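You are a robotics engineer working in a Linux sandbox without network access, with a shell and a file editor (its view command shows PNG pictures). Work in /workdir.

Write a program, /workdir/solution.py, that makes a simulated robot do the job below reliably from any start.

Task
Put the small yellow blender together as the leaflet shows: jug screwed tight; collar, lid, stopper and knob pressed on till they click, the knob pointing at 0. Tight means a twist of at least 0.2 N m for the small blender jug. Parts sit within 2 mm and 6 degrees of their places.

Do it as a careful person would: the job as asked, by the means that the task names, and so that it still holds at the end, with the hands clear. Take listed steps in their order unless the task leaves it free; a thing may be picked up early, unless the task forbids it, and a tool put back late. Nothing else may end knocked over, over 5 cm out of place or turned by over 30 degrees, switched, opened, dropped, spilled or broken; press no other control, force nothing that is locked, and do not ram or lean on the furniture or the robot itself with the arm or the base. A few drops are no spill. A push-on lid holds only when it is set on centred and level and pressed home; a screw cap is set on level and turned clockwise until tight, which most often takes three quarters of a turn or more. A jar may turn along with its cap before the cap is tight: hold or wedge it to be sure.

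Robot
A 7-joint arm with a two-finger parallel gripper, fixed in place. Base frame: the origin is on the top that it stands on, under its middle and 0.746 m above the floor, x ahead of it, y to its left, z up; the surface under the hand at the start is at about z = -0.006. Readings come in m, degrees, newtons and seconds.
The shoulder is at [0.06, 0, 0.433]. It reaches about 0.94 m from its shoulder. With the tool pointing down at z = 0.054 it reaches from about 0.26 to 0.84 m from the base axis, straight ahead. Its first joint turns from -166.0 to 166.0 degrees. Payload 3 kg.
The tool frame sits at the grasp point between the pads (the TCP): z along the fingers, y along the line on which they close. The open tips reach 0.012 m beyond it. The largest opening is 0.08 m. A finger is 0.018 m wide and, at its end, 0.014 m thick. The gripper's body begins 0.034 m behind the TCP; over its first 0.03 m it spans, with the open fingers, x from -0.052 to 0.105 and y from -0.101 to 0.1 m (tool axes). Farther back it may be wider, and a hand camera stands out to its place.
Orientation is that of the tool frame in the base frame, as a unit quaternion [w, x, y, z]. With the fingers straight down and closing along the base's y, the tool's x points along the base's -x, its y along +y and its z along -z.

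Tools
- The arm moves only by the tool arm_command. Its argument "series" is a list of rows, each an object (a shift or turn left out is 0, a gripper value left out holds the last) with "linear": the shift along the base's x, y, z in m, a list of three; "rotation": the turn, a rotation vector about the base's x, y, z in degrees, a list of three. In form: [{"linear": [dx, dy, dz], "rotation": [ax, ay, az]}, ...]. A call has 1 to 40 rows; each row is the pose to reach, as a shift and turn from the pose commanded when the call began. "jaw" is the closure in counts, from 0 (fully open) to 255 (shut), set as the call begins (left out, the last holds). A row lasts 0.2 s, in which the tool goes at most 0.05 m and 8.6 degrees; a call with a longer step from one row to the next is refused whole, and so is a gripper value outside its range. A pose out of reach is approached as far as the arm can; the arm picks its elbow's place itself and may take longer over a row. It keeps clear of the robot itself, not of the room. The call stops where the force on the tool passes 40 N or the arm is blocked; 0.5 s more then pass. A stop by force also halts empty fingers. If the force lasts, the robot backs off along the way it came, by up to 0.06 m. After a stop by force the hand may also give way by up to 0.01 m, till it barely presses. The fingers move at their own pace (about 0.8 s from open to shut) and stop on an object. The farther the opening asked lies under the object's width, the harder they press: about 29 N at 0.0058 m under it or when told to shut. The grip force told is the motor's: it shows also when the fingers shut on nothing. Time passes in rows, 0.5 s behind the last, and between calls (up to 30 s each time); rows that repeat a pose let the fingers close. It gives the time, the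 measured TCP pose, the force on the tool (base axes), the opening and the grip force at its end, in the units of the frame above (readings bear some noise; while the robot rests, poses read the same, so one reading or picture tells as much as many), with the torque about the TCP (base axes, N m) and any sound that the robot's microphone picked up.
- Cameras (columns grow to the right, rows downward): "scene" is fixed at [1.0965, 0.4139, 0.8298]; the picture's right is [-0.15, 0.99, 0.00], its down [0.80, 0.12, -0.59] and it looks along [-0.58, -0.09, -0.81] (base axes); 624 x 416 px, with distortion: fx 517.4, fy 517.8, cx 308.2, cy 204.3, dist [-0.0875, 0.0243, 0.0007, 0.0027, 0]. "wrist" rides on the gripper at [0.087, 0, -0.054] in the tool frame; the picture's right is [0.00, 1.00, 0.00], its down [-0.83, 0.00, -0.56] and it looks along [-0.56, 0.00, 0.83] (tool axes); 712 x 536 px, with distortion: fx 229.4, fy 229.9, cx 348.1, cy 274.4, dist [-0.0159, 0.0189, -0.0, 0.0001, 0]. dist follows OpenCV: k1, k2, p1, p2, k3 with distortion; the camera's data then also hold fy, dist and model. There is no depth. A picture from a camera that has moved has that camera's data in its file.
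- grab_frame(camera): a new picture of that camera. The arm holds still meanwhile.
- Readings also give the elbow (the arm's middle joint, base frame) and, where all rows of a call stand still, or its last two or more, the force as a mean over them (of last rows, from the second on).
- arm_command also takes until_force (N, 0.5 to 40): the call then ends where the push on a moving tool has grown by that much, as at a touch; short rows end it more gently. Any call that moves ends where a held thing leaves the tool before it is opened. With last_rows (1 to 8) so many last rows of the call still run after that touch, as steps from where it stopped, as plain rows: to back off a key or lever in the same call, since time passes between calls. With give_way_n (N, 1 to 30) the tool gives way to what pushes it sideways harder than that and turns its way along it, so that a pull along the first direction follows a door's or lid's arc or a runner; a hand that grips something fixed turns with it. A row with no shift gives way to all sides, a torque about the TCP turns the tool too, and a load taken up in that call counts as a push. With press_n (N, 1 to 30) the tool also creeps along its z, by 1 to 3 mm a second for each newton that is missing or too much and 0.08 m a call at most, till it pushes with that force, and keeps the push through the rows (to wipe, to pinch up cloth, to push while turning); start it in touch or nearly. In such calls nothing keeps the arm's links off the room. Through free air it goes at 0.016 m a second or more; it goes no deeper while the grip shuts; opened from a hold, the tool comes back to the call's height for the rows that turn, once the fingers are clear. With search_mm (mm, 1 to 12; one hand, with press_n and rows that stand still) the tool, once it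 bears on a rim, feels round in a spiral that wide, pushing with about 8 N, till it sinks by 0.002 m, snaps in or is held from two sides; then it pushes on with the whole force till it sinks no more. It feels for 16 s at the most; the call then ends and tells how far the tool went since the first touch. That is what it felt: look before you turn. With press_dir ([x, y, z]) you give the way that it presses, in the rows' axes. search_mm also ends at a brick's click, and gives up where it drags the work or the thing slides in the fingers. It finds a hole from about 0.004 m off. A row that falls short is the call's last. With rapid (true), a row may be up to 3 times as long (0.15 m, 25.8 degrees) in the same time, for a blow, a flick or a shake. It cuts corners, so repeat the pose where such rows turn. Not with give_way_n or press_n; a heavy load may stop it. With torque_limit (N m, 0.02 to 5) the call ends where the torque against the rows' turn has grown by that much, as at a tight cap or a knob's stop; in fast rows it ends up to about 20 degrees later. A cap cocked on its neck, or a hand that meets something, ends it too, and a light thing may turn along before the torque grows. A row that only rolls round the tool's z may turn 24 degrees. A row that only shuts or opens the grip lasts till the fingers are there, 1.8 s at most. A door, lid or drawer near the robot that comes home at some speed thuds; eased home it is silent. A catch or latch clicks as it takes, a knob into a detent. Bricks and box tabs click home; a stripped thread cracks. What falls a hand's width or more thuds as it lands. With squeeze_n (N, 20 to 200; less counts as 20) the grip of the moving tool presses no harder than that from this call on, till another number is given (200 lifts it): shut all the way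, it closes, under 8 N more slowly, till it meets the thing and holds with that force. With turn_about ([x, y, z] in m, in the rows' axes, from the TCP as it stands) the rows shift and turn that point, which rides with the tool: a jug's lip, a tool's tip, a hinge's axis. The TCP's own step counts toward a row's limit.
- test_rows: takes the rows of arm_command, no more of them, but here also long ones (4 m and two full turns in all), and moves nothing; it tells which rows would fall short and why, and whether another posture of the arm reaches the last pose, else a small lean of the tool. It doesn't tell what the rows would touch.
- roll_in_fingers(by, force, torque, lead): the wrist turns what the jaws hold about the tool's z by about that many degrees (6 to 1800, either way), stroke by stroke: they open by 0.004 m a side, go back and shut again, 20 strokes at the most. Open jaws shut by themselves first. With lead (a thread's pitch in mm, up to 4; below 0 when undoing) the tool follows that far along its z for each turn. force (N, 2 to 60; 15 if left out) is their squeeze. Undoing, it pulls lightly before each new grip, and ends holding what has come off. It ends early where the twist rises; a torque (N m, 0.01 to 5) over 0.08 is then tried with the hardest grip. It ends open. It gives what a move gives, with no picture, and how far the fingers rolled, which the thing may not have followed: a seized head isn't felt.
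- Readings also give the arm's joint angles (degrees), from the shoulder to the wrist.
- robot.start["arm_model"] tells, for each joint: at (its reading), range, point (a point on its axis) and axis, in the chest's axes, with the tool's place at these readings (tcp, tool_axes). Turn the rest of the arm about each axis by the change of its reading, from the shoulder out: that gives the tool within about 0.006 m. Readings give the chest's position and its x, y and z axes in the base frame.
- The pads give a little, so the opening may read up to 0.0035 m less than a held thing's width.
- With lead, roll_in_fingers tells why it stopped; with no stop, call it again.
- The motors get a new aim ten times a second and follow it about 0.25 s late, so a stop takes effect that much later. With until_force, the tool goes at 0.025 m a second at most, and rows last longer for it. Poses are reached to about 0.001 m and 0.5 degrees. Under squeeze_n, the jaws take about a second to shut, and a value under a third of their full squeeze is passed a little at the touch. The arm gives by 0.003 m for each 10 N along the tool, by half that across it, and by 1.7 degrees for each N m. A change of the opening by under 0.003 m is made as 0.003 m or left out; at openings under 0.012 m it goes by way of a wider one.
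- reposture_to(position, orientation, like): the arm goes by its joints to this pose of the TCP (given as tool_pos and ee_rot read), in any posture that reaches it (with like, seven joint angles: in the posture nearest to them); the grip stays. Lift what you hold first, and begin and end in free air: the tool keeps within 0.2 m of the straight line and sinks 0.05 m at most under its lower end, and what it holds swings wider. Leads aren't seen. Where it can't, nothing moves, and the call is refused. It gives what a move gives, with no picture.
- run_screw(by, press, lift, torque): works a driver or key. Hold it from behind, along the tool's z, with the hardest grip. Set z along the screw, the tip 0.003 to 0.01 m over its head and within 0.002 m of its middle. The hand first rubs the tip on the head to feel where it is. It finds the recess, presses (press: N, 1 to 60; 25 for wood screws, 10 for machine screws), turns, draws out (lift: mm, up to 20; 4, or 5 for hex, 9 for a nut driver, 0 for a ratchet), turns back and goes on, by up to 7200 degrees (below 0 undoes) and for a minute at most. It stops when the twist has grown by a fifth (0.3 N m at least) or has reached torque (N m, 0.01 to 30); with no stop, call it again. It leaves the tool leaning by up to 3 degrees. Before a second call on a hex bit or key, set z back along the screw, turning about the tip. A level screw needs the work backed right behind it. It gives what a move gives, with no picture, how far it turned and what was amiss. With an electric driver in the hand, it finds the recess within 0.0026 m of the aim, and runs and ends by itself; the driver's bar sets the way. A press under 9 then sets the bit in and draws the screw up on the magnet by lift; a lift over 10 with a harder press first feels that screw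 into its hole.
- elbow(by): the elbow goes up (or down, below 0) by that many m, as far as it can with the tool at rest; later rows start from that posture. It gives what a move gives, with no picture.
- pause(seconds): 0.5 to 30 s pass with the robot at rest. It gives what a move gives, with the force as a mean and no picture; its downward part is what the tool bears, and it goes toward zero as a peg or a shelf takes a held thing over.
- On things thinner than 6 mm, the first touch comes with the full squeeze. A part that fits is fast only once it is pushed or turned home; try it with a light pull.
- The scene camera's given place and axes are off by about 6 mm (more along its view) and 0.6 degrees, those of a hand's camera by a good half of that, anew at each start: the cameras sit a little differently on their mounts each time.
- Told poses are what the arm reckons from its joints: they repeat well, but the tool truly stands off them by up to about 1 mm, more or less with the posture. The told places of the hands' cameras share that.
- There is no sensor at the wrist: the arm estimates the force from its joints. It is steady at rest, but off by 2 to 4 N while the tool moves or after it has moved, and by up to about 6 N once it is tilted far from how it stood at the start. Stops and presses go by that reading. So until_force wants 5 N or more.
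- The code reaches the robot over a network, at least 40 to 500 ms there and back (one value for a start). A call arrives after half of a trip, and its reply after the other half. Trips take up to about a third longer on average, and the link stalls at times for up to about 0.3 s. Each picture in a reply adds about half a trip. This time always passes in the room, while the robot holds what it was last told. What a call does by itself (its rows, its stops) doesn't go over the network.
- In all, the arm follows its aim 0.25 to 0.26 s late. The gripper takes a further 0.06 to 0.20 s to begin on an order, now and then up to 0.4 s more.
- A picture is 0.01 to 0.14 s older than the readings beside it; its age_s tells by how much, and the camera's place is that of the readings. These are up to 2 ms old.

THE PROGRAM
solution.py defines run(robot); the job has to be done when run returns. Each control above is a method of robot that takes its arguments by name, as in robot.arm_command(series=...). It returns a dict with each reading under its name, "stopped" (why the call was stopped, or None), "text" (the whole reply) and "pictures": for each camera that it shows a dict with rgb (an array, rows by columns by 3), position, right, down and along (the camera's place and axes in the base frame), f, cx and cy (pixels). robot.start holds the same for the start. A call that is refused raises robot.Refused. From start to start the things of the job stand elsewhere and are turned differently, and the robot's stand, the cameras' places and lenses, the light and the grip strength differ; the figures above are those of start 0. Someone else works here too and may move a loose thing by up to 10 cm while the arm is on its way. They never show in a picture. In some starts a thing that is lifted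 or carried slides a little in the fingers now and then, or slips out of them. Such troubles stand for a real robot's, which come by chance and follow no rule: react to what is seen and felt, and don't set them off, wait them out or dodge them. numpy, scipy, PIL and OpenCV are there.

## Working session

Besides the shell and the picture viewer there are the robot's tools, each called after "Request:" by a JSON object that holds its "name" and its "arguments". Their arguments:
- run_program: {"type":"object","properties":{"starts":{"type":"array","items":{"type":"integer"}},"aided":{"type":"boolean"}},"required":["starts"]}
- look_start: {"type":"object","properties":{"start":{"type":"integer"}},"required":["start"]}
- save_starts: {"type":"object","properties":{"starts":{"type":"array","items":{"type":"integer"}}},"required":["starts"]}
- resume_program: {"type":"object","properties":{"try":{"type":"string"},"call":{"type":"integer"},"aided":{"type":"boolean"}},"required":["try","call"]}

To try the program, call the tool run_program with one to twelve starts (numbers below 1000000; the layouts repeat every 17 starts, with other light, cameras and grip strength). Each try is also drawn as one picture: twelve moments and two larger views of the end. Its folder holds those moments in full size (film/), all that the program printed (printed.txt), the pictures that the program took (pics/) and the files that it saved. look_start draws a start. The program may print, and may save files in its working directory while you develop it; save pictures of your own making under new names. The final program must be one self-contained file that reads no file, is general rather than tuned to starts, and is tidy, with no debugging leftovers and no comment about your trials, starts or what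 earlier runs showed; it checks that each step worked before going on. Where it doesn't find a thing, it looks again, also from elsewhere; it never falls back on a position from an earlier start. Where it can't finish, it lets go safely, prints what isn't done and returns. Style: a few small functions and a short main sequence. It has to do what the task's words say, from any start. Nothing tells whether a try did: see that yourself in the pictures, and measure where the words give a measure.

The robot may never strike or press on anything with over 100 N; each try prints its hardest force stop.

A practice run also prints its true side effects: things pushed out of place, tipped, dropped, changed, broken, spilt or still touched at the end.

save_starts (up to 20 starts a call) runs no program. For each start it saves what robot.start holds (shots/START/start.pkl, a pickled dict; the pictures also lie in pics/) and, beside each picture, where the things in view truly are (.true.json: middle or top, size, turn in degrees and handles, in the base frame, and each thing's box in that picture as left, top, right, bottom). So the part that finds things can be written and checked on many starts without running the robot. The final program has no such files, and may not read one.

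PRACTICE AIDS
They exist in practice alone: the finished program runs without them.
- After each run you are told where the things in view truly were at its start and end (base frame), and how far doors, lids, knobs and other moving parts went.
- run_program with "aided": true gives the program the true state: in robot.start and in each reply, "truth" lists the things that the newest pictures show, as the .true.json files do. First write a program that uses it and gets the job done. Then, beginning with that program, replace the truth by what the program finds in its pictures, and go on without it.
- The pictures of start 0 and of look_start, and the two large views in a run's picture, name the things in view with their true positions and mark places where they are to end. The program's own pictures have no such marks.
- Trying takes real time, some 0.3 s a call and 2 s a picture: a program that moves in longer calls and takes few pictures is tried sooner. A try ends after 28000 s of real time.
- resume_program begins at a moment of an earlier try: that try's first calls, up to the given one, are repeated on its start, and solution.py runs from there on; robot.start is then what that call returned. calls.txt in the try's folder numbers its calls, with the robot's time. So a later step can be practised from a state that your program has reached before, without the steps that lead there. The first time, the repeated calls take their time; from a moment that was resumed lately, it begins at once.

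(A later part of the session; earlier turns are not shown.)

Request:
{"name": "run_program", "arguments": {"starts": [0,7,11], "aided": true}}

```text
start 0: the program crashed; ended at 469 s after 210 calls; force stops 1, the hardest at 51 N; side effects: mini knob is still touched; picture: runs/019_start0/film.png
truly, at the start (base frame, m): yellow motor base middle [0.469, 0.314, 0.046], turned 44.0 degrees; steel rotor middle [0.346, 0.082, 0.023], turned 44.0 degrees; rubber gasket middle [0.298, 0.202, 0.013], turned 44.0 degrees; screw collar middle [0.418, 0.151, 0.019], turned 56.0 degrees; small blender jug middle [0.572, 0.452, 0.062], turned 64.0 degrees; small jug lid middle [0.691, 0.544, 0.017], turned 44.0 degrees; white stopper middle [0.715, 0.42, 0.016], turned 44.0 degrees; speed knob middle [0.643, 0.35, 0.013], turned 94.0 degrees; blue drying board middle [0.483, 0.299, 0.004], turned 44.0 degrees; small blender leaflet middle [0.351, 0.554, 0.127], turned 47.0 degrees
truly, at the end (base frame, m): yellow motor base middle [0.469, 0.314, 0.046], turned 44.0 degrees; steel rotor middle [0.449, 0.336, 0.096], turned 42.0 degrees; rubber gasket middle [0.449, 0.334, 0.09], turned 42.0 degrees; screw collar middle [0.449, 0.335, 0.091], turned 42.0 degrees; small blender jug middle [0.435, 0.32, 0.149], turned 47.0 degrees; small jug lid middle [0.449, 0.335, 0.212], turned 45.0 degrees; speed knob middle [0.511, 0.271, 0.053], turned 105.0 degrees; blue drying board middle [0.483, 0.299, 0.004], turned 44.0 degrees; small blender leaflet middle [0.351, 0.554, 0.127], turned 47.0 degrees
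inspect 0.83 [0.   0.   2.51] base [ 0.1  -0.31  0.1 ] TRUE [-0.8 -0.  -1.   3. ] 0
[347 #31] LID yaw 1 lean 0 open 0.0372 F 3 dz 0.1
  in hand [-0.19  0.11 -0.4 ] [-0.   -0.    0.09] 0.037 0.79 0.79
  touch h 223.5 short 5.1 [ 0.19 -0.1 ]
  touch h 234.3 short 5.0 [0.19 0.24]
  press 14  h 234.0 [-2.3, -2.8, 14.3] 
    heard snap t 373.3 rows 5 ['press_n']
  press 22  h 233.1 [-3.1, -2.8, 20.7] 
  inspect 0.99 [ 0.   -0.    0.39] base [-0.02 -0.4  -0.48] TRUE [ 0.2 -0.  -0.5  1. ] 0
[396 #35] STOPPER yaw 0 lean 7 open 0.0359 F 28 dz -0.4
  in hand [-0.04 -0.13 -0.08] [0.   0.   0.17] 0.0356 0.98 0.98
  touch h 236.1 short 3.6 [0.45 0.42]
  touch h 248.5 short 4.2 [0.11 0.69]
    heard snap t 420.5 rows 5 ['press_n']
  press 14  h 247.3 [-4.1, -4.2, 14.8] 
  inspect 1.00 [  0.04  -0.5  -24.84] base [-0.01  0.07 -0.28] TRUE [ 0.2 -0.  -1.  -6. ] 0
[442 #39] KNOB yaw 94 lean 21 open 0.0268 F 29 dz -0.1
  in hand [-0.07  0.   -0.5 ] [ 5.61  0.02 13.78] 0.0268 0.75 0.76
  touch h 59.5 short 4.4 [-0.08  0.  ]
  touch h 73.5 short 4.0 [1.29 0.13]
  press 14  h 73.2 [-3.8, -0.8, 13.9] 
  press 22  h 72.4 [-7.5, -4.7, 24.2] 
  press 29  h 71.8 [-0.3, -2.8, 11.2] the force on the tool passed its limit at 
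Traceback (most recent call last):
  File "solution.py", line 994, in run
    fit(bench, part)
    ~~~^^^^^^^^^^^^^
  File "solution.py", line 977, in fit
    press_home(bench, part)
    ~~~~~~~~~~^^^^^^^^^^^^^
  File "solution.py", line 885, in press_home
    arm.press(force)
    ~~~~~~~~~^^^^^^^
  File "solution.py", line 1009, in g
    r=f(*a,**k); after(r,*a,**k); return r
  File "solution.py", line 184, in press
    self.command([{}] * rows, press_n=force, press_dir=[0, 0, -1], **options)
    ~~~~~~~~~~~~^^^^^^^^^^^^^^^^^^^^^^^^^^^^^^^^^^^^^^^^^^^^^^^^^^^^^^^^^^^^^
  File "solution.py", line 1009, in g
    r=f(*a,**k); after(r,*a,**k); return r
  File "solution.py", line 136, in command
    self.reading = self.robot.arm_command(series=rows, **options)
                   ~~~~~~~~~~~~~~~~~~~~~~^^^^^^^^^^^^^^^^^^^^^^^^
Refused: 34 is not a number from 1 to 30

start 7: the program ran to its end; ended at 408 s after 205 calls; force stops 0; side effects: none; picture: runs/019_start7/film.png
truly, at the start (base frame, m): yellow motor base middle [0.44, -0.34, 0.045], turned -31.0 degrees; steel rotor middle [0.184, -0.283, 0.022], turned -31.0 degrees; rubber gasket middle [0.288, -0.205, 0.012], turned -31.0 degrees; screw collar middle [0.27, -0.334, 0.018], turned -19.0 degrees; small blender jug middle [0.601, -0.404, 0.061], turned -11.0 degrees; small jug lid middle [0.72, -0.496, 0.016], turned -31.0 degrees; white stopper middle [0.607, -0.55, 0.015], turned -31.0 degrees; speed knob middle [0.521, -0.499, 0.012], turned 19.0 degrees; small blender leaflet middle [0.557, -0.075, 0.126], turned -43.0 degrees; blue drying board middle [0.43, -0.358, 0.003], turned -31.0 degrees
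truly, at the end (base frame, m): yellow motor base middle [0.441, -0.342, 0.045], turned -32.0 degrees; steel rotor middle [0.456, -0.317, 0.097], turned -34.0 degrees; screw collar middle [0.457, -0.317, 0.092], turned -33.0 degrees; small blender jug middle [0.439, -0.307, 0.15], turned -28.0 degrees; small jug lid middle [0.562, -0.386, 0.016], turned -35.0 degrees; white stopper middle [0.607, -0.55, 0.015], turned -31.0 degrees; speed knob middle [0.52, -0.499, 0.012], turned 19.0 degrees; blue drying board middle [0.43, -0.358, 0.003], turned -31.0 degrees; small blender leaflet middle [0.557, -0.075, 0.126], turned -43.0 degrees
The collar: stopped in row 4: the held thing left the tool; the commanded pose is now the measured one
[76 #11] COLLAR yaw 5 lean 0 open 0.0576 F 45 dz 1.0
  in hand [ 0.11 -0.25  0.01] [ 0.   -0.   -1.19] 0.0576 0.61 0.67
  touch h 99.7 short 5.2 [-0.26  0.14]
  touch h 114.9 short 4.8 [0.43 0.02]
  press 14  h 114.6 [-3.2, 3.8, 13.8] 
    heard snap t 97.0 rows 5 ['press_n']
  press 22  h 113.6 [-6.1, 6.7, 22.2] 
  inspect 0.48 [-0.69 -0.51 -0.75] base [0.   0.15 0.02] TRUE [-0.   0.2  0.5  0. ] 0
[116 #15] ROTOR yaw 0 lean 0 open 0.0108 F 44 dz 0.6
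  in hand [-0.07 -0.19 -0.29] [-0.  0.  0.] 0.0108 0.97 0.99
  touch h 111.1 short 5.7 [ 0.07 -0.46]
  inspect 0.88 [ 0.67 -0.75  0.33] base [ 0.12 -0.03  0.02] TRUE [ 1.4 -0.2  0.5  1. ] 0
[149 #19] GASKET yaw 2 lean 0 open 0.0060 F 44 dz 0.3
  in hand [ 1.41 -0.9   0.21] [ 0.   -0.   -3.64] 0.006 0.97 0.98
  touch h 122.0 short 3.8 [-0.04  0.28]
  inspect 0.75 [  0.19  -1.23 -14.33] base [0.06 0.05 0.06] TRUE [ 0.5 -0.7 -0.3 -3. ] 0
[184 #24] JUG yaw 3 lean 2 open 0.0041 F 44 dz 0.2
  in hand [0.34 1.17 4.15] [-0.63 -0.16 -0.22] 0.0036 0.36 0.88
    heard pop t 199.2 rows 24 ['until_force']
  touch h 201.4 short 5.4 [-0.34 -0.26]
    heard snap t 200.4 rows 2 ['jaw']
  jug on base [  -0.4     0.2     6.37 -176.64] base [ 0.45 -0.67 -0.14]
  rim 0.0038 [-2.7, 1.6, 0.9] 181
    heard pop t 219.3 rows 26 ['press_n', 'torque_limit']
    heard snap t 227.6 rows 2 ['jaw']
  jug on base [ -0.7   -0.03   3.28 -98.51] base [ 0.27 -0.62 -0.26]
   stroke 280 [ 0.09 -0.01  0.07]
  rim 0.0055 [0.9, 2.4, 0.2] 199
  jug on base [-0.66  0.07  0.61 99.83] base [ 2.78 -1.52 -1.61]
   stroke 544 [0.1  0.31 0.24 0.28 0.37 0.36 0.33 0.46 0.69]
  touch h 214.6 short 3.3 [ 0.71 -0.26]
  press 14  h 214.5 [-2.5, 2.4, 14.1] 
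  inspect 0.89 [0.   0.   1.82] base [ 1.9  -1.27 -0.76] TRUE [-1.6  0.1  0.   3. ] 0
The lid: the fingers did not get it
[346 #35] LID yaw 0 lean 0 open 0.0367 F 4 dz 0.4
    heard thud t 350.5 rows 27 []
The lid: stopped in row 18: the held thing left the tool; the commanded pose is now the measured one
    heard pop t 382.9 rows 9 ['until_force']
  touch h 44.3 short 16.9 [ 7.13 -4.01]
The lid: the fingers met something
  touch h 44.7 short 17.2 [ 7.41 -3.48]
The lid: the fingers met something
  touch h 44.8 short 17.2 [ 6.99 -4.21]
The lid: the fingers met something
Not done: the lid would not go on

start 11: the program ran to its end; ended at 397 s after 192 calls; force stops 0; side effects: mini stopper is still touched; picture: runs/019_start11/film.png
truly, at the start (base frame, m): yellow motor base middle [0.532, 0.242, 0.043], turned 29.0 degrees; steel rotor middle [0.354, 0.048, 0.021], turned 29.0 degrees; rubber gasket middle [0.339, 0.177, 0.01], turned 29.0 degrees; screw collar middle [0.441, 0.097, 0.017], turned 41.0 degrees; small blender jug middle [0.668, 0.349, 0.059], turned 49.0 degrees; small jug lid middle [0.807, 0.406, 0.015], turned 29.0 degrees; white stopper middle [0.797, 0.281, 0.013], turned 29.0 degrees; speed knob middle [0.71, 0.232, 0.01], turned 79.0 degrees; blue drying board middle [0.543, 0.223, 0.001], turned 29.0 degrees
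truly, at the end (base frame, m): yellow motor base middle [0.532, 0.241, 0.043], turned 29.0 degrees; steel rotor middle [0.518, 0.266, 0.094], turned 22.0 degrees; rubber gasket middle [0.518, 0.266, 0.088], turned 28.0 degrees; screw collar middle [0.518, 0.266, 0.089], turned 28.0 degrees; small blender jug middle [0.501, 0.255, 0.148], turned 33.0 degrees; small jug lid middle [0.519, 0.265, 0.21], turned 29.0 degrees; white stopper middle [0.52, 0.265, 0.226], turned 21.0 degrees; speed knob middle [0.71, 0.232, 0.01], turned 79.0 degrees; blue drying board middle [0.543, 0.223, 0.001], turned 29.0 degrees; small blender leaflet middle [0.382, 0.466, 0.124], turned 32.0 degrees
 TRUE [-0.1 -0.3  0.5  0. ] 0
[98 #13] ROTOR yaw 0 lean 0 open 0.0110 F 33 dz 0.6
  in hand [-0.01 -0.16  0.14] [-0.    0.   -0.09] 0.0109 0.98 0.99
  touch h 111.4 short 5.6 [0.23 0.45]
  inspect 0.85 [0.64 0.5  0.58] base [ 0.11 -0.21 -0.05] TRUE [ 0.4  0.5  0.5 -5. ] 0
[130 #17] GASKET yaw -1 lean 0 open 0.0062 F 33 dz -0.0
  in hand [ 0.17 -0.45 -0.22] [-0.   -0.   -0.45] 0.0062 0.98 0.98
  touch h 121.9 short 3.9 [ 0.14 -0.18]
  inspect 0.77 [  0.49   0.08 -13.96] base [ 0.02 -0.16 -0.06] TRUE [ 0.8 -0.8  0.7  1. ] 0
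[159 #21] JUG yaw 6 lean 2 open 0.0036 F 33 dz 0.1
  in hand [-0.58 -0.24  0.08] [-0.27  0.05  0.98] 0.0036 0.77 0.77
    heard pop t 174.6 rows 24 ['until_force']
  touch h 197.6 short 5.3 [ 0.46 -0.18]
    heard snap t 175.8 rows 2 ['jaw']
  jug on base [  -0.98    0.18    6.02 -178.12] base [ 0.99 -0.58  0.77]
  rim 0.0036 [0.9, -2.6, -0.5] 201
    heard pop t 201.1 rows 26 ['press_n', 'torque_limit']
    heard snap t 204.0 rows 2 ['jaw']
  jug on base [  -1.25    0.2     2.97 -117.78] base [ 1.04 -0.48  0.73]
   stroke 300 [ 0.01  0.   -0.04]
  rim 0.005 [1.1, -4.7, -0.2] 201
    heard pop t 230.3 rows 26 ['press_n', 'torque_limit']
    heard snap t 246.7 rows 2 ['jaw']
  jug on base [-1.22  0.16  0.29 99.33] base [ 1.2  -0.34  0.53]
   stroke 547 [-0.   -0.09  0.11  0.09  0.35  0.27  0.29  0.23  0.61  0.49]
  touch h 214.8 short 3.5 [0.04 0.44]
  press 14  h 214.6 [-6.3, -6.0, 14.1] 
  inspect 0.88 [ 0.  -0.   3.1] base [-0.01 -0.44 -0.58] TRUE [-0.4  0.2  0.   3. ] 0
[309 #30] LID yaw 0 lean 0 open 0.0366 F 3 dz 0.3
  in hand [-0.14  0.14 -0.09] [-0.   -0.    0.12] 0.0366 0.80 0.79
  touch h 223.5 short 4.5 [0.25 0.08]
  touch h 234.2 short 4.9 [ 0.65 -0.17]
  press 14  h 234.0 [-1.6, -4.2, 12.8] 
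    heard snap t 332.0 rows 5 ['press_n']
  press 22  h 233.0 [-4.0, -6.0, 20.3] 
  inspect 0.99 [-0.    0.   -0.11] base [ 0.01 -0.13 -0.41] TRUE [ 0.4  0.5  0.5 -1. ] 0
[352 #34] STOPPER yaw 2 lean 7 open 0.0357 F 33 dz -0.2
    heard thud t 354.6 rows 29 []
The stopper: stopped in row 10: the held thing left the tool; the commanded pose is now the measured one
[374 #37] STOPPER yaw 0 lean 0 open 0.0356 F 33 dz -0.2
  in hand [-3.32  0.1   1.72] [-0.4  -2.51  0.  ] 0.0356 0.70 0.98
  touch h 241.8 short 7.6 [0.11 0.25]
    heard snap, pop t 395.5 rows 5 ['press_n', 'search_mm']
  press 8 {'search_mm': 3} h 234.4 [-1.7, -1.1, -3.2] it sank and bears again, or is held from t
The stopper: it did not go into its seat
Not done: still holding
```

```bash
cd /workdir && wc -l src/*.py dbg.py && cat src/a_geometry.py src/b_arm.py
```

```text
   80 src/a_geometry.py
  109 src/b_arm.py
  219 src/c_vision.py
   75 src/d_shapes.py
   90 src/e_find.py
  161 src/f_bench.py
  262 src/g_steps.py
   45 dbg.py
 1041 total
"""Assembles the small yellow blender: collar, rotor, gasket, jug, lid, stopper, knob.

Poses are 4 x 4 matrices in the robot's base frame, lengths are in metres and angles
in degrees. A part's frame lies on its axis, at its foot.
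"""
from dataclasses import dataclass
from functools import cached_property

import cv2
import numpy as np
from scipy.ndimage import gaussian_filter1d
from scipy.optimize import least_squares
from scipy.spatial.transform import Rotation

MM = 0.001


class Retry(Exception):
    """A step did not work and can be begun anew."""


class GiveUp(Exception):
    """The job cannot go on."""


# ---------------------------------------------------------------- geometry

def shift(x=0.0, y=0.0, z=0.0):
    pose = np.eye(4)
    pose[:3, 3] = x, y, z
    return pose


def turn(x=0.0, y=0.0, z=0.0):
    pose = np.eye(4)
    pose[:3, :3] = cv2.Rodrigues(np.radians([x, y, z]))[0]
    return pose


def inverse(pose):
    return np.linalg.inv(pose)


def apply(pose, points):
    return np.asarray(points) @ pose[:3, :3].T + pose[:3, 3]


def raised(pose, by):
    return shift(z=by) @ pose


def at_height(pose, z):
    return raised(pose, z - pose[2, 3])


def heading(pose):
    return np.degrees(np.arctan2(pose[1, 0] - pose[0, 1], pose[0, 0] + pose[1, 1]))


def tilt(pose):
    return np.degrees(np.arccos(np.clip(pose[2, 2], -1, 1)))


def apart(a, b):
    return np.linalg.norm(a[:3, 3] - b[:3, 3])


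def turn_between(a, b):
    return Rotation.from_matrix(b[:3, :3] @ a[:3, :3].T).as_rotvec(degrees=True)


def wrap(angle, period=360.0):
    return (angle + period / 2) % period - period / 2


def hand(yaw, lean=0.0):
    """Fingers down, the camera looking toward yaw; a positive lean lowers the camera's side."""
    return turn(z=yaw) @ turn(y=180 - lean)


# ---------------------------------------------------------------- arm

SHOULDER = np.array([0.06, 0.0, 0.433])
ROLL_RANGE = (-112.0, 202.0)
WRIST_REACH = (0.205, 0.713)


def bearing(pose):
    return np.degrees(np.arctan2(pose[1, 3] - SHOULDER[1], pose[0, 3] - SHOULDER[0]))


def wrist_roll(tool):
    """The hand's yaw against the arm's plane, counted within the last joint's range."""
    middle = np.mean(ROLL_RANGE)
    return middle + wrap(heading(tool @ hand(0)) - bearing(tool) - middle)


def in_reach(tool):
    shoulder = apply(inverse(tool @ shift(z=-0.207)), SHOULDER)
    stretch = np.hypot(np.hypot(*shoulder[:2]) - 0.088, shoulder[2])
    return WRIST_REACH[0] < stretch < WRIST_REACH[1] and ROLL_RANGE[0] < wrist_roll(tool) < ROLL_RANGE[1]


def between(a, b, step):
    """Poses on the straight way from a to b, turning the way round that the wrist allows."""
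    yaws = np.array([wrist_roll(p) + bearing(p) for p in (a, b)])
    leans = np.array([turn_between(hand(0), turn(z=-yaw) @ p) for p, yaw in zip((a, b), yaws)])
    swing = abs(yaws[1] - yaws[0]) + np.linalg.norm(leans[1] - leans[0])
    count = int(max(apart(a, b) / step, swing / 8.0)) + 1
    shares = [np.array([1 - t, t]) for t in np.arange(1, count + 1) / count]
    return [shift(*(s @ [a[:3, 3], b[:3, 3]])) @ turn(z=s @ yaws) @ turn(*(s @ leans)) @ hand(0) for s in shares]


class Arm:
    """Moves the tool to absolute poses and keeps the latest readings and sounds."""

    def __init__(self, robot):
        self.robot = robot
        self.reading = robot.start
        self.aim = self.pose
        self.free_moves = 2
        self.clicks = 0

    @property
    def pose(self):
        pose = shift(*self.reading["tool_pos"])
        pose[:3, :3] = Rotation.from_quat(np.roll(self.reading["ee_rot"], -1)).as_matrix()
        return pose

    @property
    def opening(self):
        return self.reading["opening"]

    def command(self, rows, **options):
        """Runs rows and returns why they were stopped, or an empty text."""
        self.reading = self.robot.arm_command(series=rows, **options)
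        heard = str(self.reading.get("heard"))
        self.clicks += heard.count("snap") - heard.count("pop")
        if self.reading["stopped"] or "press_n" in options:
            self.aim, self.free_moves = self.pose, 0
        return self.reading["stopped"] or ""

    def follow(self, poses, **options):
        rows = [{"linear": (p - self.aim)[:3, 3].tolist(), "rotation": turn_between(self.aim, p).tolist()}
                for p in poses]
        stopped = self.command(rows + rows[-1:], **options)
        if not stopped:
            far, self.aim = apart(self.aim, poses[-1]) > 0.01, poses[-1]
            if far:
                self.free_moves += 1
                self.trim_aim(1 / min(self.free_moves, 8))
        return stopped

    def trim_aim(self, share):
        """The commanded pose is not told, so it is averaged from where free moves end."""
        place = self.aim[:3, 3] + share * (self.pose - self.aim)[:3, 3]
        self.aim = turn(*(share * turn_between(self.aim, self.pose))) @ self.aim
        self.aim[:3, 3] = place

    def travel(self, goals, step, **options):
        path = [p for a, b in zip([self.aim, *goals], goals) for p in between(a, b, step)]
        while path:
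            beyond = [i for i, p in enumerate(path) if np.linalg.norm(turn_between(self.aim, p)) > 170]
            count = min(beyond + [39])
            stopped = self.follow(path[:count], **options)
            if stopped:
                return stopped
            path = path[count:]
        return ""

    def move(self, *goals, step=0.03):
        stopped = self.travel(goals, step)
        if stopped:
            raise Retry(stopped)

    def feel(self, goal, step=0.004, force=6.0):
        """Goes slowly toward the goal and tells whether it touched something on the way."""
        stopped = self.travel([goal], step, until_force=force)
        if "left the tool" in stopped:
            raise Retry(stopped)
        return bool(stopped)

    def press(self, force, rows=5, **options):
        self.command([{}] * rows, press_n=force, press_dir=[0, 0, -1], **options)

    def jaws(self, width):
        self.command([{}] * 2, jaw=int(np.clip(round(255 * (1 - width / 0.08)), 0, 255)))
```

```bash
cd /workdir && cat src/c_vision.py src/d_shapes.py
```

```text
# ---------------------------------------------------------------- outlines in pictures

@dataclass
class Figure:
    """Convex bodies that make one silhouette, and those that may hide it. A shape is a list of figures."""
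    bodies: list
    behind: list = ()


def lathe(*profile, around=np.arange(0, 360, 7.5)):
    """Corner points of a convex round body, from pairs of radius and height in mm."""
    x, y = np.cos(np.radians(around)), np.sin(np.radians(around))
    return MM * np.vstack([np.c_[r * x, r * y, 0 * x + h] for r, h in profile])


def hoop(profile, start, end, pieces):
    ends = np.linspace(start, end, pieces + 1)
    return [lathe(*profile, around=np.linspace(a, b, 3)) for a, b in zip(ends, ends[1:])]


def tube(radius, *stations):
    ball = lathe(*[(radius * np.cos(a), radius * np.sin(a)) for a in np.linspace(-1.4, 1.4, 7)], around=range(0, 360, 30))
    return [np.vstack([ball + MM * a, ball + MM * b]) for a, b in zip(np.array(stations), np.array(stations[1:]))]


def block(xs, ys, zs):
    return MM * np.array([(x, y, z) for x in xs for y in ys for z in zs], float)


def fingers(opening):
    gap = opening / MM / 2
    pad = block((-10, 10), (gap - 1, gap + 15), (-9, 12.5))
    shank = np.vstack([block((-10, 10), (gap + 4, gap + 16), [-7]), block((-12, 12), (gap, gap + 28), [-36])])
    return [body * [1, side, 1] for body in (pad, shank) for side in (-1, 1)]


def twist(six):
    return shift(*six[:3]) @ turn(*six[3:])


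def sample(image, pixels):
    grid = np.clip(pixels, -9, 9999).astype(np.float32)
    return cv2.remap(image, grid[..., 0], grid[..., 1], cv2.INTER_LINEAR)


class Hull:
    """The convex hull of points in a plane, such as the image of a convex body."""

    def __init__(self, pixels):
        self.order = cv2.convexHull(pixels.astype(np.float32), returnPoints=False).ravel()
        corners = pixels[self.order]
        sides = np.roll(corners, -1, 0) - corners
        self.lengths = np.linalg.norm(sides, axis=1) + 1e-9
        self.normals = sides[:, ::-1] * [1, -1] / self.lengths[:, None]
        self.levels = (corners * self.normals).sum(1)

    def distance(self, points):
        """Roughly how far points lie outside; below 0 within."""
        return (points @ self.normals.T - self.levels).max(-1) + (0 if len(self.order) > 2 else np.inf)

    def walk(self, body, spacing):
        """Evenly spread points of the body along its image's border, with the normals there."""
        way = np.r_[0, np.cumsum(self.lengths)]
        count = int(np.clip(way[-1] / spacing, 8, 150))
        at = np.interp((np.arange(count) + 0.5) / count * way[-1], way, np.arange(len(way)))
        side, share = at.astype(int), at[:, None] % 1
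        return body[self.order[side]] * (1 - share) + body[np.roll(self.order, -1)[side]] * share, self.normals[side]


class View:
    """One picture with its camera, and the bodies that hide parts of it."""

    def __init__(self, picture, mount=np.eye(4), hiding=(), lowest=np.inf):
        self.lens = picture
        self.told = shift(*picture["position"])
        self.told[:3, :3] = np.transpose([picture["right"], picture["down"], picture["along"]])
        self.frame = self.told @ mount
        self.hiding = [Hull(self.project(body)) for body in hiding]
        self.rgb = cv2.GaussianBlur(picture["rgb"].astype(np.float32), (0, 0), 0.7)
        self.limit = [self.rgb.shape[1] - 5, min(self.rgb.shape[0] - 5, picture["cy"] + lowest * picture["f"])]
        self.tones = self.rgb @ np.float32([[0.33, 0.33, 0.33], [-1, 0, 1], [-0.4, 0.8, -0.4]]).T

    @cached_property
    def grain(self):
        """Per pixel the doubled angle of its edge as a vector, of length 1 for a clear edge."""
        gx, gy = (cv2.Sobel(self.tones, -1, *order, scale=0.125) for order in ((1, 0), (0, 1)))
        xx, yy, xy = (gx * gx).sum(2), (gy * gy).sum(2), (gx * gy).sum(2)
        power = xx + yy
        level = power + cv2.GaussianBlur(power, (0, 0), 3) + (1.0 + 0.015 * self.tones[..., 0]) ** 2
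        return cv2.GaussianBlur(1.5 * np.dstack([xx - yy, 2 * xy]) / level[..., None], (0, 0), 0.8)

    @cached_property
    def colours(self):
        red, green, blue = np.log(self.rgb + 8).transpose(2, 0, 1)
        masks = dict(blue=blue - red > 0.15, red=red - green > 0.6,
                     yellow=(green - blue > 0.6) & (red - green < 0.6))
        masks["plain"] = ~np.any(list(masks.values()), 0)
        return {name: mask.astype(np.float32) for name, mask in masks.items()}

    def project(self, points):
        local = (points - self.frame[:3, 3]) @ self.frame[:3, :3]
        depth = np.maximum(local[..., 2], 0.005)
        x, y = np.clip(local[..., 0] / depth, -2, 2), np.clip(local[..., 1] / depth, -2, 2)
        k1, k2, p1, p2, k3 = self.lens.get("dist", np.zeros(5))
        rr = x * x + y * y
        gain = 1 + rr * (k1 + rr * (k2 + rr * k3))
        u = x * gain + 2 * p1 * x * y + p2 * (rr + 2 * x * x)
        v = y * gain + 2 * p2 * x * y + p1 * (rr + 2 * y * y)
        return np.stack([self.lens["f"] * u + self.lens["cx"],
                         self.lens.get("fy", self.lens["f"]) * v + self.lens["cy"]], -1)

    def on_level(self, pixel, z):
        """The point at height z that shows at this pixel."""
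        ray = self.frame[:3, :3] @ [pixel[0] - self.lens["cx"], pixel[1] - self.lens["cy"], self.lens["f"]]
        rough = self.frame[:2, 3] + ray[:2] * (z - self.frame[2, 3]) / ray[2]
        return np.r_[least_squares(lambda xy: self.project(np.r_[xy, z]) - pixel, rough).x, z]

    def pitch(self, pose):
        """The length that a pixel spans at this place."""
        return apart(pose, self.frame) / self.lens["f"]

    def shows(self, pixels):
        shown = (pixels > 5).all(-1) & (pixels < self.limit).all(-1)
        for hull in self.hiding:
            shown &= hull.distance(pixels) > 3
        return shown

    def outline(self, shape, pose, spacing=3.0):
        """Points on the visible outline, in the part's frame, with their normals in the picture."""
        found = []
        for figure in shape:
            hulls = [Hull(self.project(apply(pose, body))) for body in [*figure.bodies, *figure.behind]]
            walks = [hull.walk(body, spacing) for hull, body in zip(hulls, figure.bodies)]
            owners = np.repeat(np.arange(len(walks)), [len(points) for points, _ in walks])
            points, normals = map(np.vstack, zip(*walks))
            pixels = self.project(apply(pose, points))
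            shown = self.shows(pixels)
            for i, hull in enumerate(hulls):
                shown &= (owners == i) | (hull.distance(pixels) > 0.3)
            found.append((points[shown], normals[shown]))
        return tuple(map(np.vstack, zip(*found)))

    def edges(self, pixels, normals, reach):
        """For each point, how far along its normal the best edge lies and how clear it is (0 to 1)."""
        steps = np.arange(-reach - 2.5, reach + 2.6, 0.25)
        lines = pixels[:, None] + steps[:, None] * normals[:, None]
        across = normals[:, None, ::-1] * [1, -1]
        tones = sum(sample(self.tones, lines + k * across) for k in (-1, 0, 1)) / 3
        slope = 4 * np.linalg.norm(gaussian_filter1d(tones, 2, axis=1, order=1), axis=2)
        before, here, after = slope[:, 9:-11], slope[:, 10:-10], slope[:, 11:-9]
        sharp = here - 0.5 * (slope[:, :-20] + slope[:, 20:])
        peaks = np.maximum(sharp, 0) * (here > before) * (here >= after)
        best = np.arange(len(pixels)), (peaks * np.exp(-(steps[10:-10] / reach) ** 2)).argmax(1)
        fine = 0.125 * (before - after)[best] / np.minimum((before - 2 * here + after)[best], -1e-6)
        clear = peaks[best] ** 2 / (peaks[best] ** 2 + (1.0 + 0.012 * tones[..., 0].mean(1)) ** 2)
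        return steps[10:-10][best[1]] + np.clip(fine, -0.2, 0.2), clear

    def support(self, shape, pose, colour=None):
        """The share of the shape's outline that the picture bears out."""
        points, normals = self.outline(shape, pose)
        if len(points) < 10:
            return 0.0
        pixels = self.project(apply(pose, points))
        within = sample(self.colours[colour], (pixels - 2.5 * normals)[None])[0] if colour else 1
        return (self.edges(pixels, normals, 1.25)[1] * within).mean()

    def match(self, shape, poses, colour=None):
        """The best of poses that lie near to each other, with its score; colour is that within the outline."""
        points, normals = self.outline(shape, poses[len(poses) // 2], 4.0)
        if len(points) < 10:
            return 0.0, poses[0]
        pixels = self.project(points @ poses[:, :3, :3].transpose(0, 2, 1) + poses[:, None, :3, 3])
        doubled = np.c_[normals[:, 0] ** 2 - normals[:, 1] ** 2, 2 * normals.prod(1)]
        scores = (sample(self.grain, pixels) * doubled).sum((1, 2)) / (len(points) + 5)
        if colour:
            scores *= 0.4 + 0.6 * sample(self.colours[colour], pixels - 2 * normals).mean(1)
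        return scores.max(), poses[scores.argmax()]


def edge_gaps(view, shape, pose, reach):
    """Finds the outline's edges and gives a function that tells how far another pose misses them."""
    points, normals = view.outline(shape, pose)
    if not len(points):
        return lambda other: np.zeros(0)
    pixels = view.project(apply(pose, points))
    offsets, clear = view.edges(pixels, normals, reach)
    return lambda other: clear * (((view.project(apply(other, points)) - pixels) * normals).sum(1) - offsets)


def solve(gaps, spread, scale):
    """The most likely parameters, each expected to lie within its spread."""
    def residuals(x):
        r = gaps(x * spread) / scale
        return np.r_[np.sign(r) * np.sqrt(np.log1p(r * r)), x]
    return least_squares(residuals, np.zeros(len(spread)), method="lm", xtol=1e-3, ftol=1e-4).x * spread


def refine(views, shape, pose, spread, pivot=None):
    """Moves the pose onto the pictures' edges, by shifts and turns about the pivot's axes."""
    pivot = shift(*pose[:3, 3]) if pivot is None else pivot
    for reach in (3.0, 2.0, 1.25):
        finders, local = [edge_gaps(view, shape, pose, reach) for view in views], inverse(pivot) @ pose
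        six = solve(lambda x: np.concatenate([gaps(pivot @ twist(x) @ local) for gaps in finders]), spread, reach / 3)
        pose = pivot @ twist(six) @ local
    return pose


def slid(pose, span, step):
    """The pose at the places of a level grid round it."""
    ticks = np.arange(-round(span / step), round(span / step) + 1) * step
    poses = np.tile(pose, (len(ticks) ** 2, 1, 1))
    poses[:, :2, 3] += np.stack(np.meshgrid(ticks, ticks), -1).reshape(-1, 2)
    return poses


def best(scored):
    return max(scored, key=lambda entry: entry[0], default=(0.0, None))


# ---------------------------------------------------------------- the blender

@dataclass(eq=False)
class Part:
    name: str
    shape: list
    seat: np.ndarray        # its pose on the motor base
    entry: float            # how far over the seat it begins to mate
    hold: float             # height of the fingertips on it
    width: float            # its thickness between the pads
    colour: str = "plain"
    cue: list = ()          # the figures that show its yaw
    period: float = 15.0    # turns by this angle fit the seat equally well
    wall: float = 0.0       # radius at which it is pinched; 0 grips it across
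    rest: float = 0.0       # height of the stand that it is laid out on
    slack: float = 0.02     # how much wider than it the jaws open
    proud: float = 0.002    # how far over its seat it may still be when the hand feels it land
    winding: float = 0.0    # by how much it is turned clockwise after that
    push: float = None      # opening of the fingertips that press it home
    clicks: int = 0
    yaws: tuple = range(0, 360, 15)
    leans: tuple = (0, -8, 8, -15, 15, -22, 22, -30, 30, -40, 40)

    @cached_property
    def bulk(self):
        return [np.vstack([body for figure in shape for body in figure.bodies])
                for shape in (self.shape, self.cue) if shape]

    @property
    def height(self):
        return self.bulk[0][:, 2].max()

    @property
    def radius(self):
        return max(np.linalg.norm(body[:, :2], axis=1).max() for body in self.bulk)

    @property
    def approach(self):
        return self.height - self.hold + 0.03


HOUSING = np.vstack([block((-58, 58), (-58, 58), [0]), block((-48, 48), (-51, 51), [72])])
SOCKET = [piece for side in (0, 90, 180, 270)
          for piece in hoop([(38, 72), (38, 83), (31.8, 83), (30.4, 81.6), (30.4, 72)], side + 12.6, side + 77.4, 6)]
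DIAL = block((-33.1, 33.1), (-111.9, -54), [41])
BASE = [Figure([*SOCKET, lathe((8.9, 72), (8.9, 73.7))]), Figure([DIAL], [HOUSING])]
BASE_BULK = [HOUSING, lathe((38, 83)), block((-41, 41), (-118, -50), [41])]
LEAFLET_ZONE = [block((-320, 320), (115 + 25 * i, 450), [top]) for i, top in enumerate((55, 110, 165, 270))]

LUGGED = Figure([lathe((28, 0), (29.25, 1.3), (29.25, 29.8)),
                 block((-36.3, 36.3), (-5, 5), (2, 10)), block((-5, 5), (-36.3, 36.3), (2, 10))])
SPINDLE = Figure([lathe((24.6, 8.2), (24.6, 10.1)), lathe((5.7, 9), (5.7, 35), (4.7, 36))], [lathe((16.5, 14), (16.5, 22))])
RING = Figure(hoop([(24.2, 0.8), (24.8, 1.4), (24.8, 3.4), (24.2, 4), (19, 0.8), (19, 4)], 0, 360, 24))
BOWL = lathe((44.1, 115), (41.2, 52), (24.8, 17))
GLASS = [Figure([lathe((44.1, 115))]), Figure([lathe((40.3, 115))]), Figure([BOWL, lathe((24.8, 17), (24.8, 0))])]
HANDLE = Figure(tube(5.8, (-48, 0, 104), (-64, 0, 104), (-73, 0, 101), (-76, 0, 92), (-74, 0, 66), (-64, 0, 56)), [BOWL])
CAP = [Figure([lathe((45.5, 8.1), (45.5, 12.3)), lathe((21.7, 13), (21.7, 26))]), Figure([lathe((15.9, 25.6))])]
PLUG = Figure([lathe((18.6, 9), (18.6, 21.5), (17.1, 23)), lathe((13.5, 0), (14.6, 9))])
DRUM = Figure([lathe((13.8, 0), (13.9, 15.9), (13.1, 16.6))])
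POINTER = Figure([block((-1.5, 1.5), (1, 12.2), [17.8])])

COLLAR = Part("collar", [LUGGED, Figure([lathe((25.9, 29.8))])], shift(z=0.072), entry=0.011, hold=0.013, width=0.0585,
              cue=[LUGGED], period=90, push=0.04, clicks=1, yaws=np.arange(7.5, 360, 15))
ROTOR = Part("rotor", [SPINDLE], shift(z=0.074), entry=0.028, hold=0.024, width=0.011, rest=0.001, proud=0.0005, leans=(0, -8, 8))
GASKET = Part("gasket", [RING], shift(z=0.084), entry=0.027, hold=0.0, width=0.0063, colour="red", wall=0.0217,
              rest=0.007, slack=0.01, proud=0.0265, leans=(0,))
JUG = Part("jug", GLASS, shift(z=0.088), entry=0.023, hold=0.091, width=0.004, colour=None, cue=[HANDLE], period=360,
           wall=0.04, proud=0.006, winding=545, push=0.07, yaws=range(15, 360, 30), leans=(0, -8, 8, -15, 15))
LID = Part("lid", CAP, shift(z=0.195), entry=0.008, hold=0.0145, width=0.0438, push=0.022, clicks=1, leans=(0, -8, 8, -15, 15))
STOPPER = Part("stopper", [PLUG], shift(z=0.213), entry=0.008, hold=0.0095, width=0.036, push=0.0, clicks=1)
KNOB = Part("knob", [DRUM, POINTER], shift(0, -0.089, 0.041), entry=0.011, hold=0.003, width=0.0273, cue=[POINTER],
            period=360, push=0.0, clicks=1)
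PARTS = [COLLAR, ROTOR, GASKET, JUG, LID, STOPPER, KNOB]
```

```bash
cd /workdir && cat src/e_find.py src/f_bench.py
```

```text
# ---------------------------------------------------------------- finding things

LEVEL = np.array([3 * MM, 3 * MM, 0, 0, 0, 3])
STANDING = np.array([3 * MM, 3 * MM, 0.1 * MM, 0, 0, 3])
HELD = np.array([0.03 * MM, MM, 0.08 * MM, 0, 0, 0.5])
SLID = np.array([MM, MM, MM, 1, 2, 1])
UPRIGHT = np.array([3 * MM, 3 * MM, 3 * MM, 0, 0, 3])


def patches(mask, least):
    count, labels, stats, _ = cv2.connectedComponentsWithStats(mask.astype(np.uint8))
    return [labels == i for i in range(1, count) if stats[i, cv2.CC_STAT_AREA] >= least]


def centre_of(mask):
    return np.argwhere(mask).mean(0)[::-1]


def spot_base(view, floor):
    """The motor base is the yellow patch with the most blue board round it."""
    yellow = patches(view.colours["yellow"], 200)
    if not yellow:
        return 0.0, None
    patch = max(yellow, key=lambda p: (cv2.dilate(p.astype(np.uint8), np.ones((13, 13))) * view.colours["blue"]).sum())
    middle = at_height(shift(*view.on_level(centre_of(patch), floor + 0.045)), floor)
    step = 1.2 * view.pitch(middle)
    return best(view.match(BASE, slid(middle @ turn(z=yaw) @ shift(y=0.012), 0.03, step)) for yaw in range(0, 360, 3))


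def calibrate(views, base):
    """Fits the hand camera's mount and the motor base's pose to views from several sides."""
    seen = [refine([view], BASE, view.match(BASE, slid(base, 0.02, 0.7 * MM))[1], UPRIGHT) for view in views]
    spread = np.array([0.01, 0.01, 0.01, 0, 0, 3, *[0.004] * 3, *[0.4] * 3])
    for reach, scale in ((2.0, 3.0), (2.0, 0.7), (1.25, 0.4)):
        finders = [edge_gaps(view, BASE, pose, reach) for view, pose in zip(views, seen)]
        mount = inverse(views[0].told) @ views[0].frame

        def gaps(x):
            for view in views:
                view.frame = view.told @ mount @ twist(x[6:])
            return np.concatenate([finder(base @ twist(x[:6])) for finder in finders])
        x = solve(gaps, spread, scale)
        gaps(x)
        base = base @ twist(x[:6])
        seen = [base] * len(views)
    return mount @ twist(x[6:]), base


def pin_down(view, part, pose):
    if part.cue:
        pose = max((pose @ turn(z=yaw) for yaw in np.arange(0, part.period, 3)),
                   key=lambda turned: view.match(part.cue, slid(turned, MM, MM / 2), "plain")[0])
    pose = refine([view], part.shape, pose, LEVEL)
    return view.support(part.shape[:1], pose, part.colour), pose


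def spot(view, part, places, free=lambda pose: True):
    """How well the part shows round any of the places, and its pose there."""
    tops = [(place, raised(place, part.height)) for place in places]
    rough = [view.match(part.shape[:1], slid(place, 0.02, 1.2 * view.pitch(top)), part.colour) for place, top in tops
             if view.shows(view.project(top[:3, 3])) and np.hypot(*(top - view.frame)[:2, 3]) < 0.26]
    likely = [pose for _, pose in sorted(rough, key=lambda entry: -entry[0]) if free(pose)]
    return best(pin_down(view, part, pose) for pose in likely[:3])


def squashed(shape, grip, share):
    squash = grip @ np.diag([1, share, 1, 1]) @ inverse(grip)
    return [Figure([apply(squash, body) for body in figure.bodies]) for figure in shape]


def pose_in_hand(view, part, tool, grip, opening):
    """The held part's pose: near to where it was gripped, unless another pose fits clearly better."""
    shape = squashed(part.shape, grip, opening / part.width) if part is LID else part.shape
    ticks = np.arange(-0.008, 0.008, 0.0006)
    slides = np.array([shift(x, y, z + 0.005) for x in ticks for y in (-MM, 0, MM) for z in ticks])
    rough = [view.match(shape, tool @ slides @ turn(roll, pitch) @ inverse(grip))
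             for pitch in range(-16, 17, 2) for roll in ((-2, 0, 2) if part.wall else (0,))]

    def fitted(pose, spread):
        if part in (COLLAR, KNOB):
            pose = max((pose @ turn(z=yaw) for yaw in range(-15, 16)),
                       key=lambda turned: view.match(part.cue, turned[None])[0])
        pose = refine([view], shape, pose, spread, tool)
        return view.support(shape, pose), pose
    near = fitted(tool @ inverse(grip), HELD)
    far = best(fitted(pose, SLID) for _, pose in sorted(rough, key=lambda entry: entry[0])[-3:])
    global DBG; DBG = shape, near, far
    return far[1] if part is JUG or far[0] > 1.35 * near[0] else near[1]


# ---------------------------------------------------------------- the workplace

CAMERA = shift(0.087, 0, -0.054)
PALM = np.vstack([block(np.linspace(-34, 34, 4), np.linspace(-103, 103, 15), (-34, -100)),
                  block(np.linspace(-52, 108, 11), (-25, 0, 25), (-34, -100))])
SEEN = 0.43


def hand_points(opening):
    return np.vstack([PALM, *fingers(opening)])


class Obstacles:
    """Bodies as their plans with their top heights."""

    def __init__(self, bodies):
        self.plans = [(Hull(body[:, :2]), body[:, 2].max()) for body in bodies]

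    def clearance(self, points):
        return min(np.maximum(plan.distance(points[:, :2]), points[:, 2] - top).min() for plan, top in self.plans)

    def lift_needed(self, points, margin):
        return max((top + margin - points[plan.distance(points[:, :2]) < margin, 2]).max(initial=0)
                   for plan, top in self.plans)


class Bench:
    """What is known of the blender and its parts, and how to look at them and get about among them."""

    def __init__(self, robot):
        self.robot = robot
        self.arm = Arm(robot)
        self.mount = np.eye(4)
        self.board = None
        self.base = None
        self.loose = {}
        self.fitted = {}

    def bulk_on_board(self, but):
        things = [(self.board, LEAFLET_ZONE), (self.base, BASE_BULK)]
        things += [(pose, part.bulk) for part, pose in self.loose.items() if part is not but]
        return [apply(pose, body) for pose, bulk in things for body in bulk]

    def bulk_on_base(self):
        return [apply(seat, body) for part, seat in self.fitted.items() for body in part.bulk]

    def obstacles(self, but=None):
        return Obstacles(self.bulk_on_board(but) + [apply(self.base, body) for body in self.bulk_on_base()])

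    def look(self):
        picture = self.robot.grab_frame(camera="wrist")["pictures"]["wrist"]
        return View(picture, self.mount, [apply(self.arm.pose, body) for body in fingers(self.arm.opening)], 0.72)

    def fly(self, goal, part=None, grip=None):
        """Takes the hand, with the part that it may hold, to the goal over whatever is in the way."""
        points = hand_points(self.arm.opening)
        if part:
            points = np.vstack([points, *[apply(inverse(grip), body) for body in part.bulk]])
        start, obstacles = self.arm.aim, self.obstacles(but=part)
        low = min(start[2, 3], goal[2, 3])
        way = [at_height(pose, low) for pose in [start, *between(start, goal, 0.02)]]
        lifts = np.array([obstacles.lift_needed(apply(pose, points), 0.018) for pose in way])
        lifts[[0, -1]] = np.maximum(lifts[[0, -1]], [start[2, 3] - low, goal[2, 3] - low])
        stations = np.arange(len(way))
        ramps = lifts - 0.025 * np.maximum(abs(stations[:, None] - stations) - 1, 0)
        self.arm.move(*[raised(pose, lift) for pose, lift in zip(way, ramps.max(1))], goal, step=0.02 if part else 0.035)

    def look_down_on(self, pose, size, yaw, distance=0.15):
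        """A picture from nearly above the place, with the hand's yaw as near to the given one as its reach allows."""
        obstacles, points = self.obstacles(), hand_points(0.08)
        options = [(off, lean) for off in range(-180, 180, 15) for lean in (0, -10, -20, 15)]
        for off, lean in sorted(options, key=lambda option: abs(option[0]) + 4 * abs(option[1])):
            eye = shift(*pose[:3, 3]) @ turn(z=yaw + off) @ shift(-0.7 * size - max(lean, 0) * distance / 50, 0, distance)
            tool = eye @ hand(0, lean) @ inverse(CAMERA)
            tool = raised(tool, obstacles.lift_needed(apply(tool, points), 0.02))
            if in_reach(tool):
                self.fly(tool)
                return self.look()
        raise Retry("no place to look from")

    def find_base(self):
        """Spots the motor base with the scene camera, or from high up if the arm hides it, then measures it."""
        arm = self.arm
        arm.move(at_height(arm.aim, max(arm.aim[2, 3], 0.34)))
        lookouts = [turn(z=yaw) @ shift(0.5, 0, 0.38) @ hand(0) for yaw in (0, 45, -45)]
        for lookout in [None, *lookouts]:
            if lookout is not None:
                arm.move(lookout)
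            scene = View(self.robot.grab_frame(camera="scene")["pictures"]["scene"])
            score, base = best(spot_base(view, 0.0) for view in ([scene] if lookout is None else [scene, self.look()]))
            if score > 0.4 and self.measure_base(base):
                return
        raise GiveUp("the motor base is not to be seen")

    def measure_base(self, rough):
        overview = rough @ shift(0.05, -0.05, 0.25) @ hand(0)
        self.arm.move(at_height(overview, self.arm.aim[2, 3]), overview)
        views = [self.look()]
        score, self.base = spot_base(views[0], 0.004)
        if score < 0.4:
            return False
        self.board = self.base
        for yaw, lean, height, ahead in ((180, 0, 0.19, 0.09), (180, -25, 0.15, 0), (90, 20, 0.15, 0.03),
                                         (-80, 0, 0.15, 0.03), (0, 0, 0.16, 0.07)):
            self.fly(self.base @ turn(z=yaw) @ shift(ahead, 0, height) @ hand(0, lean))
            views.append(self.look())
        mount, base = calibrate(views, self.base)
        if np.median([view.support(BASE, base) for view in views]) < 0.6:
            return False
        self.mount, self.base, self.board = mount, base, base
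        return True

    def spot(self, view, part, places):
        others = Obstacles(self.bulk_on_board(but=part))
        return spot(view, part, [raised(place, part.rest) for place in places],
                    lambda pose: others.clearance(pose[None, :3, 3]) > 0.008)

    def survey(self, parts):
        """Looks along the board, from new places until each of the parts has been seen."""
        places = [self.board @ shift(x, y) for x in np.arange(-0.42, 0.43, 0.04) for y in np.arange(-0.22, 0.11, 0.04)]
        scores = dict.fromkeys(parts, SEEN)
        for part in parts:
            self.loose.pop(part, None)
        for stations in ([(0.13, -0.05, 0), (-0.23, -0.05, 0)], [(-0.03, -0.05, 0), (0, -0.12, 90), (0, 0.06, -90)],
                         [(0.33, -0.05, 180), (0.1, -0.05, 180), (-0.15, -0.05, 180)]):
            for x, y, yaw in stations:
                view = self.look_down_on(self.board @ shift(x, y), 0, heading(self.board) + yaw, 0.28)
                for part in parts:
                    score, pose = self.spot(view, part, places)
                    if score > scores[part]:
                        scores[part], self.loose[part] = score, pose
            if all(part in self.loose for part in parts):
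                return

    def locate(self, part, yaw):
        """Looks down on the part, following it if it has been moved, and returns that view."""
        for _ in range(4):
            if part not in self.loose:
                self.survey([part])
            if part not in self.loose:
                break
            last = self.loose[part]
            view = self.look_down_on(raised(last, part.height), part.radius, yaw)
            score, pose = self.spot(view, part, slid(at_height(last, self.board[2, 3]), 0.12, 0.04))
            if score < SEEN:
                del self.loose[part]
                continue
            self.loose[part] = pose
            if apart(pose, last) < 0.012:
                return view
        raise GiveUp(f"the {part.name} is not to be seen")

    def track_base(self, view):
        """Follows the motor base, which may slide or turn a little as it is worked on."""
        shape = [Figure(figure.bodies, [*figure.behind, *self.bulk_on_base()]) for figure in BASE]
        _, base = best(view.match(shape, slid(self.base @ turn(z=yaw), 0.012, MM)) for yaw in range(-24, 25, 2))
        base = refine([view], shape, base, LEVEL)
        if view.support(shape, base) > 0.4:
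            self.base = base
```

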